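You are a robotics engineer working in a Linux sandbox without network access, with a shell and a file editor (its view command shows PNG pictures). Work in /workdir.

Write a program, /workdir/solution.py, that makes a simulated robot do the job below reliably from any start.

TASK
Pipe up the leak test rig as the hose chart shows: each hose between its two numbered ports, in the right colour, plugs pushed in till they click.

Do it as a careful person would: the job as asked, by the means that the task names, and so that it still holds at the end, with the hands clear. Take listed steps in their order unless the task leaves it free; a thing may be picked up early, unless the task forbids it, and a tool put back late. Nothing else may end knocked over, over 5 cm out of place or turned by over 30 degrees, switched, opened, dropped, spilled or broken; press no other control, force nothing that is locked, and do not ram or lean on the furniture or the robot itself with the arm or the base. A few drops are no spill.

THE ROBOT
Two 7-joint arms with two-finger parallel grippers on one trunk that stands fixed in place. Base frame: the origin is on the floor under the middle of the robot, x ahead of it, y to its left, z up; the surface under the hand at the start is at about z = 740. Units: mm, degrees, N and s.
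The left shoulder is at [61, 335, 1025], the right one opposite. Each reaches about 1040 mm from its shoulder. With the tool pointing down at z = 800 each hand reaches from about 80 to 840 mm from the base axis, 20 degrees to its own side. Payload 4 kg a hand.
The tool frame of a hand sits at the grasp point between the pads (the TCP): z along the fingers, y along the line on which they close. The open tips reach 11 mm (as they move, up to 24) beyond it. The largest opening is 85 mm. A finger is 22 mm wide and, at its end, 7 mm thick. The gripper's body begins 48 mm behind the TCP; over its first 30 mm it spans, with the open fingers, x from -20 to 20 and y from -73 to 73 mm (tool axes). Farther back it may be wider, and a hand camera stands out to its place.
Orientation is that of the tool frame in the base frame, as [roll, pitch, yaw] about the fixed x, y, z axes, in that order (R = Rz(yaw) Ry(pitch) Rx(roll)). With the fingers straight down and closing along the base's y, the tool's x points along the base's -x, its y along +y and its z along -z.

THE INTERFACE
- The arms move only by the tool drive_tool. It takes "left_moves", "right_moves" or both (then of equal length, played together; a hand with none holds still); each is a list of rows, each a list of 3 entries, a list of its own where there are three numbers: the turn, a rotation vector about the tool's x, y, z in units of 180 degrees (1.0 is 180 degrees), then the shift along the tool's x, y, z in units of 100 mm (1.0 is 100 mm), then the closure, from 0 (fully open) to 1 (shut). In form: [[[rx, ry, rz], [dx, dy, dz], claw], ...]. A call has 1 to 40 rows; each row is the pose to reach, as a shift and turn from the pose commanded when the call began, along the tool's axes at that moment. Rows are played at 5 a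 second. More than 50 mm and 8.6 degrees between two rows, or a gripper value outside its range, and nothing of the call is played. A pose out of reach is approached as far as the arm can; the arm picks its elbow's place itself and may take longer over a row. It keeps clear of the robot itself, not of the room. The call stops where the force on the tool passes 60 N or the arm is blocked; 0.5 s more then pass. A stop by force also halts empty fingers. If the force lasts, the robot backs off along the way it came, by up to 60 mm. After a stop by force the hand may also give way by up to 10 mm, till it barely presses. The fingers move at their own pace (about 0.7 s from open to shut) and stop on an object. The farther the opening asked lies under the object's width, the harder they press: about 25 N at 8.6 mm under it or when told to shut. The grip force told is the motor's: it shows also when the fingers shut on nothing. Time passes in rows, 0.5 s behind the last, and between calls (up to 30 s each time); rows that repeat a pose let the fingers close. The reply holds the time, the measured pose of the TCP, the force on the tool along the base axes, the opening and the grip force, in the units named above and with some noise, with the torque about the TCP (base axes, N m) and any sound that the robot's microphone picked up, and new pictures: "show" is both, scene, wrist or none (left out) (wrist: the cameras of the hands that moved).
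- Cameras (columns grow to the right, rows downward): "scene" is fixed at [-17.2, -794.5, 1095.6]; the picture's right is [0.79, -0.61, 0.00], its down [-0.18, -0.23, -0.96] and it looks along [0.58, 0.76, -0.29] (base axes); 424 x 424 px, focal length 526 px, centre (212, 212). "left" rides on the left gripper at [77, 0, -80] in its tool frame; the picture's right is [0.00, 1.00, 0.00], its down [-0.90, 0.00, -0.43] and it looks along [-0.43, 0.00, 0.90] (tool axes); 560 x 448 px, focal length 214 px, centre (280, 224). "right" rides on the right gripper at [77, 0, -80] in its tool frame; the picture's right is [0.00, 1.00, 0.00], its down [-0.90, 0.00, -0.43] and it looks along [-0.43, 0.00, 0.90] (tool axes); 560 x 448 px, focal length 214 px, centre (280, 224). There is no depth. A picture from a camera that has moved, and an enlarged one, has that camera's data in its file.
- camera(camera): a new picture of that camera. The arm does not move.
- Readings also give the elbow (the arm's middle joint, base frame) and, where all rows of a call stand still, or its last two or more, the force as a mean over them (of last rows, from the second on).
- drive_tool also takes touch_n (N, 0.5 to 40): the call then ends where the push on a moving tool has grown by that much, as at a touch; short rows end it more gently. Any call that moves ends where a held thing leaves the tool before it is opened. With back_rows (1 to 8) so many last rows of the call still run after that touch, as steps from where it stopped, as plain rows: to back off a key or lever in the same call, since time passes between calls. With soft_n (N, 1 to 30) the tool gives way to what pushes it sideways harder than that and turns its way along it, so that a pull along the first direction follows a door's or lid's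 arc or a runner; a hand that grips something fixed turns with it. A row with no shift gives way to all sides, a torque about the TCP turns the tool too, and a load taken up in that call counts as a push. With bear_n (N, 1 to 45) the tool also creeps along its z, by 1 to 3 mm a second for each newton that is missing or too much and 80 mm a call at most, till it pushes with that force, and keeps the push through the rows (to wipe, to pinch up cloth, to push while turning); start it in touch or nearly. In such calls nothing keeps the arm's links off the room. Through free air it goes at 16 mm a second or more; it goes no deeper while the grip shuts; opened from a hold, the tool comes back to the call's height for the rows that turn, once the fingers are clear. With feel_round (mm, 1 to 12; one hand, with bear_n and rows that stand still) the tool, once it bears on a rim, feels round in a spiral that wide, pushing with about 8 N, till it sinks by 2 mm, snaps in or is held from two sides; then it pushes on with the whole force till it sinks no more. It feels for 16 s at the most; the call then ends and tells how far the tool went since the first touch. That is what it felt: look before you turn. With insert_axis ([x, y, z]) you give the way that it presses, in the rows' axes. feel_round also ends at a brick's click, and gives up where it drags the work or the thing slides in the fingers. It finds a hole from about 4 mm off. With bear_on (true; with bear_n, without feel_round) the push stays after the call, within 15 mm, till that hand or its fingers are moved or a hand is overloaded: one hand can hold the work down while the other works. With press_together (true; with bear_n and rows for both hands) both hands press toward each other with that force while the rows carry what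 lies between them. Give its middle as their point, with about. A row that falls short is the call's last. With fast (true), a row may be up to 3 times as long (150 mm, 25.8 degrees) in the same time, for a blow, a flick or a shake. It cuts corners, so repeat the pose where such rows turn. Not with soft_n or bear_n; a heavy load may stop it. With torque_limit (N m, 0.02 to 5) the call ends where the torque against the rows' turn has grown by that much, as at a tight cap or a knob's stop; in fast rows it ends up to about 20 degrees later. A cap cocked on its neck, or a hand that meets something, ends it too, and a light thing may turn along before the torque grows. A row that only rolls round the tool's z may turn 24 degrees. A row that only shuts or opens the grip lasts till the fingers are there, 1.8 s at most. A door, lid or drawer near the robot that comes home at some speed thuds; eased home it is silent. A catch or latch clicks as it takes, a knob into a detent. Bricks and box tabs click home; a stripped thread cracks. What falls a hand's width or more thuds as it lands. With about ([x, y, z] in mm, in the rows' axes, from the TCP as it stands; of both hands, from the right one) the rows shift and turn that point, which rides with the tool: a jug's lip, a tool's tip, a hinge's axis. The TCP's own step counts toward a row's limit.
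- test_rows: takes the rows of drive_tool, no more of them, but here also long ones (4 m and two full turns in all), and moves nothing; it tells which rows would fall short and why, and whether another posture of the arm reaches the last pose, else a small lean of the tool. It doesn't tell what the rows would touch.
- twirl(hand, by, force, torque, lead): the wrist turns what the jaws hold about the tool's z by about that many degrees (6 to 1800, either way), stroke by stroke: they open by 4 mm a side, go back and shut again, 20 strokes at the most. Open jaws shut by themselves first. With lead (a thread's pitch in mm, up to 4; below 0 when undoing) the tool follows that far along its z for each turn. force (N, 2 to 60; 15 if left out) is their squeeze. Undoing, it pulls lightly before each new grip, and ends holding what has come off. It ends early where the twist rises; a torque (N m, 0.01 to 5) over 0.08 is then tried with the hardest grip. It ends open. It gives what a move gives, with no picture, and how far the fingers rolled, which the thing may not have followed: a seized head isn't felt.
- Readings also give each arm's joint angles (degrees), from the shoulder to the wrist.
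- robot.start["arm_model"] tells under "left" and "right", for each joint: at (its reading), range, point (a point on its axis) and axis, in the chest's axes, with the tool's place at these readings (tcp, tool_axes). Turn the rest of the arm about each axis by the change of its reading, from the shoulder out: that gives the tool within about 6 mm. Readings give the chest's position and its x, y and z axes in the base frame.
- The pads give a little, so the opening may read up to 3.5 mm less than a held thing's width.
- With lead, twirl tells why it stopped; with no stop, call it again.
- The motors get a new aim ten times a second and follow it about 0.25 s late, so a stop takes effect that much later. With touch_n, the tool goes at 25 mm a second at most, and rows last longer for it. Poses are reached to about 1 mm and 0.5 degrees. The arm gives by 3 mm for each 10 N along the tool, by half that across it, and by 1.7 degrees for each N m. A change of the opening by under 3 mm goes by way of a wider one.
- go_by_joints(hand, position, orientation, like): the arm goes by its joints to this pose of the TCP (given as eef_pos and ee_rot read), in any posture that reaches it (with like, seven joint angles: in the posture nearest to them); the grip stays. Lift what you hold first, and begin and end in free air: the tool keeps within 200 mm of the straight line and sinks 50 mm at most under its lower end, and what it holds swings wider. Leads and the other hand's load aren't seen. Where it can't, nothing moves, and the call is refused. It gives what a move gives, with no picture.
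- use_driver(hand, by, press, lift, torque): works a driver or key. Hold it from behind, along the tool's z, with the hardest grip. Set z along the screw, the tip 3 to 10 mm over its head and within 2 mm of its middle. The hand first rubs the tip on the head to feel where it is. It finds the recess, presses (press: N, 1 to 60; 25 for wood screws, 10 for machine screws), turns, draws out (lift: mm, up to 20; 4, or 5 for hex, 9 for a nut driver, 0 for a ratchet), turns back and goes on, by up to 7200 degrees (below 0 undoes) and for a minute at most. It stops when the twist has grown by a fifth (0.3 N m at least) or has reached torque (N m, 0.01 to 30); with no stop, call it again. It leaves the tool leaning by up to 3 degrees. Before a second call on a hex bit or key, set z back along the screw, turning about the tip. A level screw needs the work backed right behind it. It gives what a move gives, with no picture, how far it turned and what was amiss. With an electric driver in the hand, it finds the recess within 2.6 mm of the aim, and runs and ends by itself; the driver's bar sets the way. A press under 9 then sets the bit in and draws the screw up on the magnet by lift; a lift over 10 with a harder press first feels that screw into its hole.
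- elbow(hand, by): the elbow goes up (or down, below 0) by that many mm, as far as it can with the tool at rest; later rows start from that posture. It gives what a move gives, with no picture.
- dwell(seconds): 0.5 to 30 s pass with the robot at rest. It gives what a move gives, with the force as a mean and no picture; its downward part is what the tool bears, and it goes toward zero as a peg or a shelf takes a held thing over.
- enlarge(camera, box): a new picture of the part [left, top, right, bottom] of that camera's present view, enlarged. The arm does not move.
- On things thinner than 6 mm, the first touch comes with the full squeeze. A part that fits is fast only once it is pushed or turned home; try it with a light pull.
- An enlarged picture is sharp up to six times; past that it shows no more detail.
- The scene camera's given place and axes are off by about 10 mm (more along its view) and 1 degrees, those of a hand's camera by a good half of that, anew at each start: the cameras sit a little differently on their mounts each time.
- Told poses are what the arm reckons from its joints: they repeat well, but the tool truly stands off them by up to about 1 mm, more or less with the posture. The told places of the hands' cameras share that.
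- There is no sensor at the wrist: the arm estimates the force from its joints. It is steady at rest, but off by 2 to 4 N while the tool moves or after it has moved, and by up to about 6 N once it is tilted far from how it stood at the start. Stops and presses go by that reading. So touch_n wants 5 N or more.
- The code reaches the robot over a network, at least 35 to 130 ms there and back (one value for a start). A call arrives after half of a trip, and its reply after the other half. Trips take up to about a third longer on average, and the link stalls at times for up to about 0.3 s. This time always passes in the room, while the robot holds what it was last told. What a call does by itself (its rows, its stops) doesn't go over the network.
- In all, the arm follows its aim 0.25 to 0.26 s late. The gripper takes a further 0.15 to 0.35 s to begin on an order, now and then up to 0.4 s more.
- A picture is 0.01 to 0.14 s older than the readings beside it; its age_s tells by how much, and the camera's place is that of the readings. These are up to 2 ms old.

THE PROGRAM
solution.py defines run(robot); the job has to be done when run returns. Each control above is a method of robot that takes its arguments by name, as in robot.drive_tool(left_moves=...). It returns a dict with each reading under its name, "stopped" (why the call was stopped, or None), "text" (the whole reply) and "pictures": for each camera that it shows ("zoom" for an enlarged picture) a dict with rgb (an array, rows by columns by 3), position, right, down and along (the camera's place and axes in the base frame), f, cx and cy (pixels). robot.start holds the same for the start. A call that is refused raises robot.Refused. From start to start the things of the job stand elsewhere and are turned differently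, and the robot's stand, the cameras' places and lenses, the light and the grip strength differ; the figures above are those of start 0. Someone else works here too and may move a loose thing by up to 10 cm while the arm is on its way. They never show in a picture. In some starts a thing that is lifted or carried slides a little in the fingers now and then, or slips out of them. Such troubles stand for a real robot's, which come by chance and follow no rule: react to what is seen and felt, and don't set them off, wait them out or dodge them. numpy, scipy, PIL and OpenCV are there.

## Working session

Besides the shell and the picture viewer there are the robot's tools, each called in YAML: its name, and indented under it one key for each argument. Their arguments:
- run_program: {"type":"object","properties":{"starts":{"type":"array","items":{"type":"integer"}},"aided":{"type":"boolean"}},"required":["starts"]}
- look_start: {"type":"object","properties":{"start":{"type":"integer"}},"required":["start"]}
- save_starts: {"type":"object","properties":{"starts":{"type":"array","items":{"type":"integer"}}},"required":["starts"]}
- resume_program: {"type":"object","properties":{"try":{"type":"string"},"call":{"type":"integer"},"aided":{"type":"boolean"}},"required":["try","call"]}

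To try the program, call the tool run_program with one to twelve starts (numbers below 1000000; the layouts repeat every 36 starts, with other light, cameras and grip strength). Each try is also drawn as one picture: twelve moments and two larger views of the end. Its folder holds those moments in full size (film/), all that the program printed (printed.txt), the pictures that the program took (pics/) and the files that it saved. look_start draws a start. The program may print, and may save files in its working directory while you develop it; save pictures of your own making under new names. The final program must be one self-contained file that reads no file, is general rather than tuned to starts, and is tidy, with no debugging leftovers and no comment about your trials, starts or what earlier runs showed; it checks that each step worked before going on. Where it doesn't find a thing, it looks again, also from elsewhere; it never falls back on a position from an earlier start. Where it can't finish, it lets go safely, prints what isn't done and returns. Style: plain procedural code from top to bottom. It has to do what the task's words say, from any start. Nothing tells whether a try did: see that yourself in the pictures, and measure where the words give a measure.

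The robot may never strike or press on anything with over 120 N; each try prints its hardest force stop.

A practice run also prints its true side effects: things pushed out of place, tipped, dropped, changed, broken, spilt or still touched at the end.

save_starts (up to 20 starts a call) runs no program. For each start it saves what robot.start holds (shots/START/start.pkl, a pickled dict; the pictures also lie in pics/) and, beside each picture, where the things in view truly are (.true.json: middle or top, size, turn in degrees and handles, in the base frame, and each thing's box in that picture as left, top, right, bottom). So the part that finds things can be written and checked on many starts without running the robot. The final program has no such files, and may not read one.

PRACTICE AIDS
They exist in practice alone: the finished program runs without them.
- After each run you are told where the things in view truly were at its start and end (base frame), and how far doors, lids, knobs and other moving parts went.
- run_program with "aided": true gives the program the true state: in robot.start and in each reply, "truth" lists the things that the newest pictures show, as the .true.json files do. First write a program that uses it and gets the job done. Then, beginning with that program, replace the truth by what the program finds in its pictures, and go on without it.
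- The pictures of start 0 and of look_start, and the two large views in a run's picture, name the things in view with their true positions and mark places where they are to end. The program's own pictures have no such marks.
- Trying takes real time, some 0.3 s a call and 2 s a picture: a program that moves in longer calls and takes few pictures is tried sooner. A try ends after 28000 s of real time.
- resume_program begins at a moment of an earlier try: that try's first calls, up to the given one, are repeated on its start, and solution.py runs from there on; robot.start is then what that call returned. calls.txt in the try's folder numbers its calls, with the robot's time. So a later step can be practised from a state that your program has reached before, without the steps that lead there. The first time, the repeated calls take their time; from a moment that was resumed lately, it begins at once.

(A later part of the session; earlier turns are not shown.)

View /workdir/v/end40_red.png

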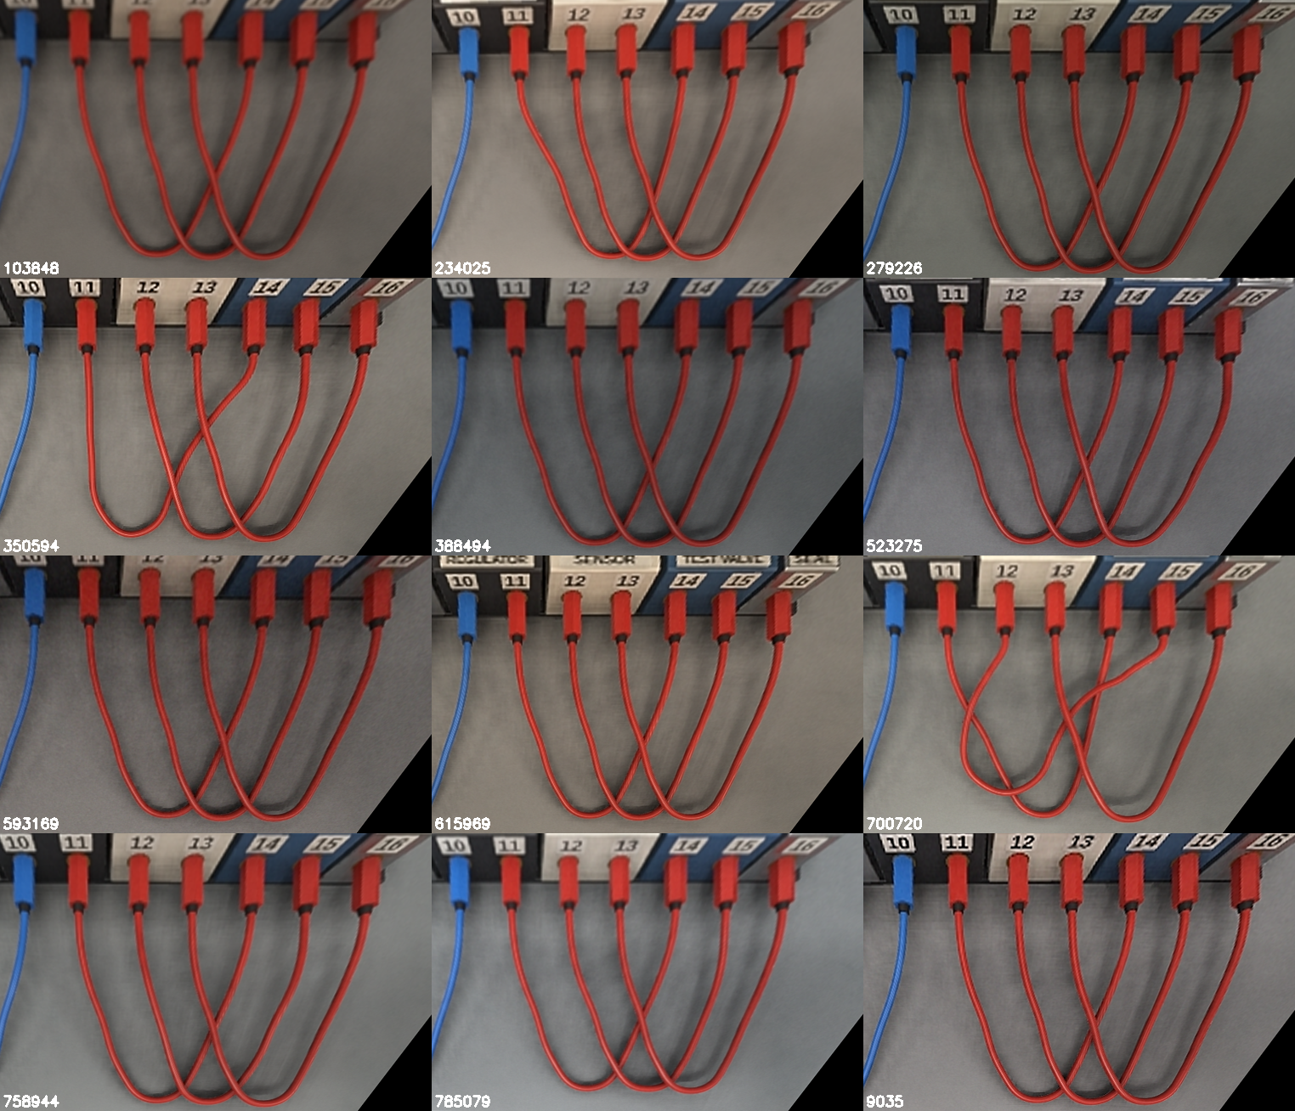

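run_program:
  starts: [543082,776017,331723,483457,653876,101756,838560,303194,375547,897761,274523,608622]

```text
start 543082: the program ran to its end; ended at 1293 s after 945 calls; force stops 0; side effects: none; picture: runs/041_start543082/film.png
truly, at the start (base frame, mm): yellow hose middle [469.0, 379.0, 744.0]; yellow hose plug middle [583.0, 371.0, 748.0], turned -106.0 degrees; yellow hose plug middle [570.0, 327.0, 748.0], turned -106.0 degrees; yellow hose middle [499.0, 197.0, 746.0]; yellow hose plug middle [596.0, 141.0, 748.0], turned -130.0 degrees; yellow hose plug middle [585.0, 126.0, 748.0], turned -120.0 degrees; blue hose middle [508.0, 242.0, 746.0]; blue hose plug middle [616.0, 270.0, 748.0], turned -86.0 degrees; blue hose plug middle [621.0, 244.0, 748.0], turned -79.0 degrees; blue hose middle [467.0, 52.0, 744.0]; blue hose plug middle [578.0, 77.0, 748.0], turned -89.0 degrees; blue hose plug middle [579.0, 31.0, 748.0], turned -89.0 degrees; blue hose middle [447.0, -126.0, 744.0]; blue hose plug middle [560.0, -133.0, 748.0], turned -106.0 degrees; blue hose plug middle [548.0, -178.0, 748.0], turned -105.0 degrees; red hose middle [530.0, -100.0, 744.0]
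truly, at the end (base frame, mm): yellow hose middle [570.0, 289.0, 756.0]; yellow hose plug middle [680.0, 333.0, 770.0], turned -90.0 degrees; yellow hose plug middle [680.0, 244.0, 770.0], turned -90.0 degrees; yellow hose middle [570.0, 247.0, 759.0]; yellow hose plug middle [680.0, 291.0, 770.0], turned -90.0 degrees; yellow hose plug middle [680.0, 202.0, 770.0], turned -90.0 degrees; blue hose middle [570.0, 68.0, 758.0]; blue hose plug middle [680.0, 112.0, 770.0], turned -89.0 degrees; blue hose plug middle [680.0, 24.0, 770.0], turned -90.0 degrees; blue hose middle [577.0, 70.0, 756.0]; blue hose plug middle [680.0, 159.0, 770.0], turned -89.0 degrees; blue hose plug middle [680.0, -18.0, 770.0], turned -90.0 degrees; blue hose middle [572.0, 0.0, 761.0]; blue hose plug middle [680.0, 65.0, 770.0], turned -89.0 degrees; blue hose plug middle [680.0, -65.0, 770.0], turned -90.0 degrees; red hose middle [580.0, -197.0, 758.0]
No click at port 11; the plug will be gripped afresh.
All hoses are plugged in as the chart shows.

start 776017: the program ran to its end; ended at 1153 s after 855 calls; force stops 0; side effects: none; picture: runs/041_start776017/film.png
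truly, at the start (base frame, mm): yellow hose middle [388.0, 253.0, 744.0]; yellow hose plug middle [488.0, 306.0, 748.0], turned -74.0 degrees; yellow hose plug middle [501.0, 262.0, 748.0], turned -74.0 degrees; yellow hose middle [423.0, 154.0, 744.0]; yellow hose plug middle [528.0, 112.0, 748.0], turned -124.0 degrees; yellow hose plug middle [503.0, 73.0, 748.0], turned -124.0 degrees; blue hose middle [467.0, 272.0, 754.0]; blue hose plug middle [575.0, 249.0, 748.0], turned -112.0 degrees; blue hose plug middle [558.0, 206.0, 748.0], turned -111.0 degrees; blue hose middle [474.0, 30.0, 744.0]; blue hose plug middle [586.0, 61.0, 748.0], turned -93.0 degrees; blue hose plug middle [584.0, 15.0, 748.0], turned -93.0 degrees; blue hose middle [485.0, -240.0, 744.0]; blue hose plug middle [585.0, -186.0, 748.0], turned -74.0 degrees; blue hose plug middle [599.0, -230.0, 748.0], turned -74.0 degrees; red hose middle [438.0, -70.0, 744.0]
truly, at the end (base frame, mm): yellow hose middle [520.0, 238.0, 756.0]; yellow hose plug middle [630.0, 283.0, 770.0], turned -90.0 degrees; yellow hose plug middle [630.0, 194.0, 770.0], turned -90.0 degrees; yellow hose middle [520.0, 197.0, 758.0]; yellow hose plug middle [630.0, 241.0, 770.0], turned -90.0 degrees; yellow hose plug middle [630.0, 152.0, 770.0], turned -90.0 degrees; blue hose middle [521.0, 23.0, 761.0]; blue hose plug middle [630.0, 63.0, 770.0], turned -90.0 degrees; blue hose plug middle [630.0, -26.0, 770.0], turned -90.0 degrees; blue hose middle [528.0, 14.0, 756.0]; blue hose plug middle [630.0, 109.0, 770.0], turned -89.0 degrees; blue hose plug middle [630.0, -68.0, 770.0], turned -90.0 degrees; blue hose middle [522.0, -50.0, 760.0]; blue hose plug middle [630.0, 15.0, 770.0], turned -89.0 degrees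; blue hose plug middle [630.0, -115.0, 770.0], turned -90.0 degrees; red hose middle [523.0, -314.0, 759.0]
All hoses are plugged in as the chart shows.

start 331723: the program ran to its end; ended at 1216 s after 918 calls; force stops 0; side effects: none; picture: runs/041_start331723/film.png
truly, at the start (base frame, mm): yellow hose middle [477.0, 425.0, 744.0]; yellow hose plug middle [590.0, 430.0, 748.0], turned -99.0 degrees; yellow hose plug middle [583.0, 384.0, 748.0], turned -99.0 degrees; yellow hose middle [493.0, 249.0, 747.0]; yellow hose plug middle [591.0, 182.0, 748.0], turned -138.0 degrees; yellow hose plug middle [524.0, 134.0, 753.0], turned -151.0 degrees; blue hose middle [552.0, 287.0, 747.0]; blue hose plug middle [657.0, 325.0, 748.0], turned -80.0 degrees; blue hose plug middle [661.0, 304.0, 748.0], turned -71.0 degrees; blue hose middle [581.0, 180.0, 744.0]; blue hose plug middle [688.0, 232.0, 748.0], turned -77.0 degrees; blue hose plug middle [694.0, 139.0, 748.0], turned -98.0 degrees; blue hose middle [548.0, -54.0, 744.0]; blue hose plug middle [657.0, -84.0, 748.0], turned -117.0 degrees; blue hose plug middle [637.0, -125.0, 748.0], turned -117.0 degrees; red hose middle [551.0, 94.0, 744.0]
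truly, at the end (base frame, mm): yellow hose middle [620.0, 338.0, 756.0]; yellow hose plug middle [730.0, 383.0, 770.0], turned -90.0 degrees; yellow hose plug middle [730.0, 294.0, 770.0], turned -90.0 degrees; yellow hose middle [620.0, 297.0, 758.0]; yellow hose plug middle [730.0, 341.0, 770.0], turned -90.0 degrees; yellow hose plug middle [730.0, 252.0, 770.0], turned -90.0 degrees; blue hose middle [622.0, 50.0, 760.0]; blue hose plug middle [730.0, 116.0, 770.0], turned -90.0 degrees; blue hose plug middle [730.0, -15.0, 770.0], turned -90.0 degrees; blue hose middle [627.0, 120.0, 755.0]; blue hose plug middle [730.0, 209.0, 770.0], turned -89.0 degrees; blue hose plug middle [730.0, 32.0, 770.0], turned -91.0 degrees; blue hose middle [620.0, 118.0, 758.0]; blue hose plug middle [730.0, 163.0, 770.0], turned -90.0 degrees; blue hose plug middle [730.0, 74.0, 770.0], turned -90.0 degrees; red hose middle [622.0, -170.0, 757.0]
All hoses are plugged in as the chart shows.

start 483457: the program ran to its end; ended at 1177 s after 886 calls; force stops 0; side effects: none; picture: runs/041_start483457/film.png
truly, at the start (base frame, mm): yellow hose middle [471.0, 426.0, 744.0]; yellow hose plug middle [584.0, 410.0, 748.0], turned -110.0 degrees; yellow hose plug middle [569.0, 367.0, 748.0], turned -110.0 degrees; yellow hose middle [507.0, 215.0, 744.0]; yellow hose plug middle [620.0, 227.0, 748.0], turned -95.0 degrees; yellow hose plug middle [616.0, 182.0, 748.0], turned -95.0 degrees; blue hose middle [528.0, 333.0, 744.0]; blue hose plug middle [641.0, 341.0, 748.0], turned -98.0 degrees; blue hose plug middle [635.0, 296.0, 748.0], turned -98.0 degrees; blue hose middle [451.0, 93.0, 748.0]; blue hose plug middle [559.0, 128.0, 749.0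], turned -85.0 degrees; blue hose plug middle [565.0, 80.0, 749.0], turned -85.0 degrees; blue hose middle [514.0, -77.0, 744.0]; blue hose plug middle [625.0, -52.0, 748.0], turned -89.0 degrees; blue hose plug middle [626.0, -98.0, 748.0], turned -89.0 degrees; red hose middle [530.0, 79.0, 744.0]
truly, at the end (base frame, mm): yellow hose middle [570.0, 339.0, 757.0]; yellow hose plug middle [680.0, 383.0, 770.0], turned -90.0 degrees; yellow hose plug middle [680.0, 294.0, 770.0], turned -90.0 degrees; yellow hose middle [570.0, 298.0, 759.0]; yellow hose plug middle [680.0, 341.0, 770.0], turned -91.0 degrees; yellow hose plug middle [680.0, 252.0, 770.0], turned -91.0 degrees; blue hose middle [577.0, 121.0, 756.0]; blue hose plug middle [680.0, 209.0, 770.0], turned -89.0 degrees; blue hose plug middle [680.0, 32.0, 770.0], turned -90.0 degrees; blue hose middle [570.0, 119.0, 758.0]; blue hose plug middle [680.0, 163.0, 770.0], turned -90.0 degrees; blue hose plug middle [680.0, 74.0, 770.0], turned -91.0 degrees; blue hose middle [572.0, 51.0, 761.0]; blue hose plug middle [680.0, 116.0, 770.0], turned -90.0 degrees; blue hose plug middle [680.0, -15.0, 770.0], turned -90.0 degrees; red hose middle [573.0, -214.0, 760.0]
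All hoses are plugged in as the chart shows.

start 653876: the program ran to its end; ended at 1167 s after 881 calls; force stops 0; side effects: none; picture: runs/041_start653876/film.png
truly, at the start (base frame, mm): yellow hose middle [572.0, 372.0, 744.0]; yellow hose plug middle [668.0, 436.0, 748.0], turned -69.0 degrees; yellow hose plug middle [689.0, 374.0, 748.0], turned -76.0 degrees; yellow hose middle [509.0, 209.0, 744.0]; yellow hose plug middle [623.0, 218.0, 748.0], turned -97.0 degrees; yellow hose plug middle [617.0, 173.0, 748.0], turned -97.0 degrees; blue hose middle [528.0, 344.0, 746.0]; blue hose plug middle [638.0, 385.0, 748.0], turned -82.0 degrees; blue hose plug middle [640.0, 302.0, 748.0], turned -98.0 degrees; blue hose middle [535.0, 122.0, 744.0]; blue hose plug middle [648.0, 114.0, 748.0], turned -106.0 degrees; blue hose plug middle [635.0, 70.0, 748.0], turned -106.0 degrees; blue hose middle [487.0, -82.0, 746.0]; blue hose plug middle [572.0, -150.0, 749.0], turned -136.0 degrees; blue hose plug middle [587.0, -126.0, 748.0], turned -107.0 degrees; red hose middle [598.0, -22.0, 744.0]
truly, at the end (base frame, mm): yellow hose middle [620.0, 339.0, 756.0]; yellow hose plug middle [730.0, 383.0, 770.0], turned -90.0 degrees; yellow hose plug middle [730.0, 294.0, 770.0], turned -91.0 degrees; yellow hose middle [620.0, 297.0, 759.0]; yellow hose plug middle [730.0, 341.0, 770.0], turned -90.0 degrees; yellow hose plug middle [730.0, 252.0, 770.0], turned -90.0 degrees; blue hose middle [620.0, 119.0, 758.0]; blue hose plug middle [730.0, 163.0, 770.0], turned -90.0 degrees; blue hose plug middle [730.0, 74.0, 770.0], turned -91.0 degrees; blue hose middle [627.0, 121.0, 756.0]; blue hose plug middle [730.0, 209.0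, 770.0], turned -89.0 degrees; blue hose plug middle [730.0, 32.0, 770.0], turned -91.0 degrees; blue hose middle [622.0, 51.0, 761.0]; blue hose plug middle [730.0, 116.0, 770.0], turned -90.0 degrees; blue hose plug middle [730.0, -15.0, 770.0], turned -91.0 degrees; red hose middle [623.0, -214.0, 760.0]
All hoses are plugged in as the chart shows.

start 101756: the program ran to its end; ended at 1095 s after 852 calls; force stops 0; side effects: none; picture: runs/041_start101756/film.png
truly, at the start (base frame, mm): yellow hose middle [491.0, 397.0, 744.0]; yellow hose plug middle [605.0, 394.0, 748.0], turned -103.0 degrees; yellow hose plug middle [594.0, 349.0, 748.0], turned -103.0 degrees; yellow hose middle [444.0, 173.0, 746.0]; yellow hose plug middle [555.0, 148.0, 754.0], turned -114.0 degrees; yellow hose plug middle [536.0, 105.0, 748.0], turned -115.0 degrees; blue hose middle [534.0, 172.0, 744.0]; blue hose plug middle [639.0, 214.0, 748.0], turned -82.0 degrees; blue hose plug middle [650.0, 160.0, 748.0], turned -84.0 degrees; blue hose middle [523.0, 65.0, 744.0]; blue hose plug middle [636.0, 77.0, 748.0], turned -96.0 degrees; blue hose plug middle [632.0, 31.0, 748.0], turned -96.0 degrees; blue hose middle [459.0, -139.0, 744.0]; blue hose plug middle [573.0, -134.0, 748.0], turned -100.0 degrees; blue hose plug middle [565.0, -179.0, 748.0], turned -100.0 degrees; red hose middle [460.0, -70.0, 744.0]
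truly, at the end (base frame, mm): yellow hose middle [570.0, 288.0, 757.0]; yellow hose plug middle [680.0, 333.0, 770.0], turned -90.0 degrees; yellow hose plug middle [680.0, 243.0, 770.0], turned -90.0 degrees; yellow hose middle [570.0, 246.0, 759.0]; yellow hose plug middle [680.0, 290.0, 770.0], turned -90.0 degrees; yellow hose plug middle [680.0, 201.0, 770.0], turned -90.0 degrees; blue hose middle [570.0, 68.0, 758.0]; blue hose plug middle [680.0, 112.0, 770.0], turned -90.0 degrees; blue hose plug middle [680.0, 23.0, 770.0], turned -90.0 degrees; blue hose middle [577.0, 70.0, 756.0]; blue hose plug middle [680.0, 159.0, 770.0], turned -89.0 degrees; blue hose plug middle [680.0, -18.0, 770.0], turned -91.0 degrees; blue hose middle [572.0, 1.0, 761.0]; blue hose plug middle [680.0, 65.0, 770.0], turned -90.0 degrees; blue hose plug middle [680.0, -65.0, 770.0], turned -91.0 degrees; red hose middle [572.0, -265.0, 760.0]
All hoses are plugged in as the chart shows.

start 838560: the program ran to its end; ended at 1189 s after 926 calls; force stops 0; side effects: none; picture: runs/041_start838560/film.png
truly, at the start (base frame, mm): yellow hose middle [458.0, 207.0, 748.0]; yellow hose plug middle [515.0, 304.0, 748.0], turned -41.0 degrees; yellow hose plug middle [537.0, 285.0, 748.0], turned -34.0 degrees; yellow hose middle [426.0, 91.0, 744.0]; yellow hose plug middle [540.0, 87.0, 748.0], turned -104.0 degrees; yellow hose plug middle [529.0, 42.0, 748.0], turned -104.0 degrees; blue hose middle [453.0, 158.0, 747.0]; blue hose plug middle [556.0, 126.0, 749.0], turned -117.0 degrees; blue hose plug middle [563.0, 150.0, 748.0], turned -86.0 degrees; blue hose middle [477.0, -56.0, 744.0]; blue hose plug middle [590.0, -44.0, 748.0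], turned -96.0 degrees; blue hose plug middle [586.0, -90.0, 748.0], turned -96.0 degrees; blue hose middle [457.0, -262.0, 744.0]; blue hose plug middle [570.0, -245.0, 748.0], turned -93.0 degrees; blue hose plug middle [567.0, -291.0, 748.0], turned -93.0 degrees; red hose middle [402.0, -108.0, 744.0]
truly, at the end (base frame, mm): yellow hose middle [520.0, 188.0, 757.0]; yellow hose plug middle [630.0, 233.0, 770.0], turned -90.0 degrees; yellow hose plug middle [630.0, 144.0, 770.0], turned -90.0 degrees; yellow hose middle [520.0, 146.0, 759.0]; yellow hose plug middle [630.0, 191.0, 770.0], turned -90.0 degrees; yellow hose plug middle [630.0, 102.0, 770.0], turned -90.0 degrees; blue hose middle [520.0, -32.0, 758.0]; blue hose plug middle [630.0, 12.0, 770.0], turned -89.0 degrees; blue hose plug middle [630.0, -76.0, 770.0], turned -90.0 degrees; blue hose middle [527.0, -29.0, 756.0]; blue hose plug middle [630.0, 59.0, 770.0], turned -89.0 degrees; blue hose plug middle [630.0, -118.0, 770.0], turned -91.0 degrees; blue hose middle [522.0, -100.0, 761.0]; blue hose plug middle [630.0, -34.0, 770.0], turned -89.0 degrees; blue hose plug middle [630.0, -165.0, 770.0], turned -90.0 degrees; red hose middle [523.0, -364.0, 760.0]
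All hoses are plugged in as the chart shows.

start 303194: the program ran to its end; ended at 1368 s after 1096 calls; force stops 0; side effects: none; picture: runs/041_start303194/film.png
truly, at the start (base frame, mm): yellow hose middle [474.0, 404.0, 744.0]; yellow hose plug middle [587.0, 393.0, 748.0], turned -107.0 degrees; yellow hose plug middle [574.0, 349.0, 748.0], turned -107.0 degrees; yellow hose middle [471.0, 192.0, 744.0]; yellow hose plug middle [585.0, 200.0, 748.0], turned -98.0 degrees; yellow hose plug middle [579.0, 154.0, 748.0], turned -98.0 degrees; blue hose middle [558.0, 189.0, 746.0]; blue hose plug middle [662.0, 212.0, 748.0], turned -77.0 degrees; blue hose plug middle [672.0, 167.0, 748.0], turned -77.0 degrees; blue hose middle [533.0, 75.0, 744.0]; blue hose plug middle [643.0, 103.0, 748.0], turned -87.0 degrees; blue hose plug middle [645.0, 57.0, 748.0], turned -87.0 degrees; blue hose middle [561.0, -55.0, 751.0]; blue hose plug middle [656.0, 2.0, 749.0], turned -67.0 degrees; blue hose plug middle [664.0, -12.0, 748.0], turned -59.0 degrees; red hose middle [587.0, -56.0, 744.0]
truly, at the end (base frame, mm): yellow hose middle [620.0, 338.0, 756.0]; yellow hose plug middle [730.0, 382.0, 770.0], turned -90.0 degrees; yellow hose plug middle [730.0, 293.0, 770.0], turned -90.0 degrees; yellow hose middle [620.0, 296.0, 758.0]; yellow hose plug middle [730.0, 341.0, 770.0], turned -90.0 degrees; yellow hose plug middle [730.0, 252.0, 770.0], turned -90.0 degrees; blue hose middle [623.0, 136.0, 759.0]; blue hose plug middle [730.0, 162.0, 770.0], turned -90.0 degrees; blue hose plug middle [730.0, 74.0, 770.0], turned -91.0 degrees; blue hose middle [627.0, 121.0, 755.0]; blue hose plug middle [730.0, 209.0, 770.0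], turned -89.0 degrees; blue hose plug middle [730.0, 32.0, 770.0], turned -91.0 degrees; blue hose middle [622.0, 50.0, 762.0]; blue hose plug middle [730.0, -15.0, 770.0], turned 90.0 degrees; blue hose plug middle [730.0, 115.0, 770.0], turned 91.0 degrees; red hose middle [623.0, -125.0, 756.0]
No click at port 7; the plug will be gripped afresh.
A blue hose was not gripped; looking again.
All hoses are plugged in as the chart shows.

start 375547: the program ran to its end; ended at 1211 s after 927 calls; force stops 0; side effects: none; picture: runs/041_start375547/film.png
truly, at the start (base frame, mm): yellow hose middle [580.0, 368.0, 744.0]; yellow hose plug middle [688.0, 404.0, 748.0], turned -83.0 degrees; yellow hose plug middle [693.0, 358.0, 748.0], turned -83.0 degrees; yellow hose middle [504.0, 235.0, 747.0]; yellow hose plug middle [618.0, 217.0, 748.0], turned -116.0 degrees; yellow hose plug middle [598.0, 176.0, 748.0], turned -116.0 degrees; blue hose middle [451.0, 313.0, 744.0]; blue hose plug middle [562.0, 295.0, 748.0], turned -109.0 degrees; blue hose plug middle [554.0, 277.0, 748.0], turned -97.0 degrees; blue hose middle [572.0, 197.0, 744.0]; blue hose plug middle [679.0, 159.0, 748.0], turned -121.0 degrees; blue hose plug middle [655.0, 120.0, 748.0], turned -121.0 degrees; blue hose middle [463.0, -28.0, 744.0]; blue hose plug middle [574.0, -2.0, 748.0], turned -89.0 degrees; blue hose plug middle [575.0, -49.0, 748.0], turned -89.0 degrees; red hose middle [577.0, -55.0, 746.0]
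truly, at the end (base frame, mm): yellow hose middle [620.0, 339.0, 757.0]; yellow hose plug middle [730.0, 383.0, 770.0], turned -91.0 degrees; yellow hose plug middle [730.0, 294.0, 770.0], turned -91.0 degrees; yellow hose middle [620.0, 289.0, 761.0]; yellow hose plug middle [730.0, 341.0, 770.0], turned -90.0 degrees; yellow hose plug middle [730.0, 252.0, 770.0], turned -91.0 degrees; blue hose middle [620.0, 119.0, 759.0]; blue hose plug middle [730.0, 163.0, 770.0], turned -90.0 degrees; blue hose plug middle [730.0, 74.0, 770.0], turned -90.0 degrees; blue hose middle [622.0, 51.0, 761.0]; blue hose plug middle [730.0, 116.0, 770.0], turned -90.0 degrees; blue hose plug middle [730.0, -15.0, 770.0], turned -91.0 degrees; blue hose middle [627.0, 121.0, 756.0]; blue hose plug middle [730.0, 209.0, 770.0], turned -89.0 degrees; blue hose plug middle [730.0, 32.0, 770.0], turned -91.0 degrees; red hose middle [623.0, -211.0, 760.0]
A yellow hose was not carried all the way; looking again.
All hoses are plugged in as the chart shows.

start 897761: the program ran to its end; ended at 1401 s after 1057 calls; force stops 0; side effects: none; picture: runs/041_start897761/film.png
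truly, at the start (base frame, mm): yellow hose middle [486.0, 235.0, 744.0]; yellow hose plug middle [572.0, 310.0, 748.0], turned -60.0 degrees; yellow hose plug middle [594.0, 270.0, 748.0], turned -60.0 degrees; yellow hose middle [532.0, 60.0, 747.0]; yellow hose plug middle [629.0, 112.0, 748.0], turned 124.0 degrees; yellow hose plug middle [639.0, 75.0, 751.0], turned 91.0 degrees; blue hose middle [612.0, 174.0, 747.0]; blue hose plug middle [717.0, 200.0, 748.0], turned 110.0 degrees; blue hose plug middle [717.0, 142.0, 750.0], turned 67.0 degrees; blue hose middle [573.0, -22.0, 744.0]; blue hose plug middle [675.0, 30.0, 748.0], turned -75.0 degrees; blue hose plug middle [687.0, -15.0, 748.0], turned -75.0 degrees; blue hose middle [525.0, -256.0, 760.0]; blue hose plug middle [617.0, -194.0, 747.0], turned -137.0 degrees; blue hose plug middle [629.0, -218.0, 749.0], turned 19.0 degrees; red hose middle [527.0, -95.0, 744.0]
truly, at the end (base frame, mm): yellow hose middle [620.0, 239.0, 757.0]; yellow hose plug middle [730.0, 283.0, 770.0], turned -91.0 degrees; yellow hose plug middle [730.0, 194.0, 770.0], turned -90.0 degrees; yellow hose middle [620.0, 197.0, 763.0]; yellow hose plug middle [730.0, 152.0, 770.0], turned 89.0 degrees; yellow hose plug middle [730.0, 241.0, 770.0], turned 90.0 degrees; blue hose middle [620.0, 18.0, 759.0]; blue hose plug middle [730.0, 62.0, 770.0], turned -90.0 degrees; blue hose plug middle [730.0, -27.0, 770.0], turned -90.0 degrees; blue hose middle [627.0, 21.0, 756.0]; blue hose plug middle [730.0, 109.0, 770.0], turned -89.0 degrees; blue hose plug middle [730.0, -68.0, 770.0], turned -91.0 degrees; blue hose middle [622.0, -50.0, 764.0]; blue hose plug middle [730.0, -115.0, 770.0], turned 89.0 degrees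; blue hose plug middle [730.0, 15.0, 770.0], turned 90.0 degrees; red hose middle [623.0, -226.0, 757.0]
All hoses are plugged in as the chart shows.

start 274523: the program ran to its end; ended at 1717 s after 1332 calls; force stops 0; side effects: none; picture: runs/041_start274523/film.png
truly, at the start (base frame, mm): yellow hose middle [515.0, 316.0, 744.0]; yellow hose plug middle [624.0, 347.0, 748.0], turned -86.0 degrees; yellow hose plug middle [628.0, 301.0, 748.0], turned -86.0 degrees; yellow hose middle [483.0, 88.0, 744.0]; yellow hose plug middle [591.0, 126.0, 748.0], turned -83.0 degrees; yellow hose plug middle [597.0, 80.0, 748.0], turned -83.0 degrees; blue hose middle [471.0, 167.0, 744.0]; blue hose plug middle [565.0, 231.0, 748.0], turned -68.0 degrees; blue hose plug middle [583.0, 188.0, 748.0], turned -68.0 degrees; blue hose middle [517.0, -24.0, 744.0]; blue hose plug middle [627.0, 6.0, 748.0], turned -87.0 degrees; blue hose plug middle [629.0, -40.0, 748.0], turned -87.0 degrees; blue hose middle [476.0, -228.0, 744.0]; blue hose plug middle [583.0, -189.0, 748.0], turned -82.0 degrees; blue hose plug middle [589.0, -235.0, 748.0], turned -82.0 degrees; red hose middle [501.0, -97.0, 744.0]
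truly, at the end (base frame, mm): yellow hose middle [570.0, 238.0, 756.0]; yellow hose plug middle [680.0, 283.0, 770.0], turned -90.0 degrees; yellow hose plug middle [680.0, 194.0, 770.0], turned -90.0 degrees; yellow hose middle [570.0, 197.0, 758.0]; yellow hose plug middle [680.0, 241.0, 770.0], turned -90.0 degrees; yellow hose plug middle [680.0, 152.0, 770.0], turned -90.0 degrees; blue hose middle [570.0, 18.0, 758.0]; blue hose plug middle [680.0, 63.0, 770.0], turned -90.0 degrees; blue hose plug middle [680.0, -26.0, 770.0], turned -90.0 degrees; blue hose middle [577.0, 20.0, 755.0]; blue hose plug middle [680.0, 109.0, 770.0], turned -89.0 degrees; blue hose plug middle [680.0, -68.0, 770.0], turned -90.0 degrees; blue hose middle [572.0, -49.0, 760.0]; blue hose plug middle [680.0, 16.0, 770.0], turned -90.0 degrees; blue hose plug middle [680.0, -115.0, 770.0], turned -90.0 degrees; red hose middle [572.0, -315.0, 764.0]
No click at port 13; the plug will be gripped afresh.
All hoses are plugged in as the chart shows.

start 608622: the program ran to its end; ended at 1102 s after 859 calls; force stops 0; side effects: none; picture: runs/041_start608622/film.png
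truly, at the start (base frame, mm): yellow hose middle [421.0, 379.0, 744.0]; yellow hose plug middle [535.0, 367.0, 748.0], turned -108.0 degrees; yellow hose plug middle [520.0, 323.0, 748.0], turned -108.0 degrees; yellow hose middle [452.0, 133.0, 744.0]; yellow hose plug middle [562.0, 163.0, 748.0], turned -87.0 degrees; yellow hose plug middle [565.0, 117.0, 748.0], turned -87.0 degrees; blue hose middle [488.0, 224.0, 744.0]; blue hose plug middle [598.0, 255.0, 748.0], turned -86.0 degrees; blue hose plug middle [601.0, 209.0, 748.0], turned -86.0 degrees; blue hose middle [455.0, 56.0, 744.0]; blue hose plug middle [568.0, 59.0, 748.0], turned -100.0 degrees; blue hose plug middle [560.0, 14.0, 748.0], turned -100.0 degrees; blue hose middle [455.0, -175.0, 744.0]; blue hose plug middle [557.0, -126.0, 748.0], turned -76.0 degrees; blue hose plug middle [568.0, -171.0, 748.0], turned -76.0 degrees; red hose middle [533.0, -6.0, 744.0]
truly, at the end (base frame, mm): yellow hose middle [570.0, 288.0, 756.0]; yellow hose plug middle [680.0, 332.0, 770.0], turned -90.0 degrees; yellow hose plug middle [680.0, 243.0, 770.0], turned -90.0 degrees; yellow hose middle [570.0, 246.0, 758.0]; yellow hose plug middle [680.0, 291.0, 770.0], turned -90.0 degrees; yellow hose plug middle [680.0, 201.0, 770.0], turned -90.0 degrees; blue hose middle [570.0, 68.0, 758.0]; blue hose plug middle [680.0, 112.0, 770.0], turned -89.0 degrees; blue hose plug middle [680.0, 24.0, 770.0], turned -90.0 degrees; blue hose middle [577.0, 71.0, 756.0]; blue hose plug middle [680.0, 159.0, 770.0], turned -89.0 degrees; blue hose plug middle [680.0, -18.0, 770.0], turned -92.0 degrees; blue hose middle [572.0, 0.0, 761.0]; blue hose plug middle [680.0, 65.0, 770.0], turned -89.0 degrees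; blue hose plug middle [680.0, -65.0, 770.0], turned -90.0 degrees; red hose middle [577.0, -282.0, 761.0]
All hoses are plugged in as the chart shows.
```

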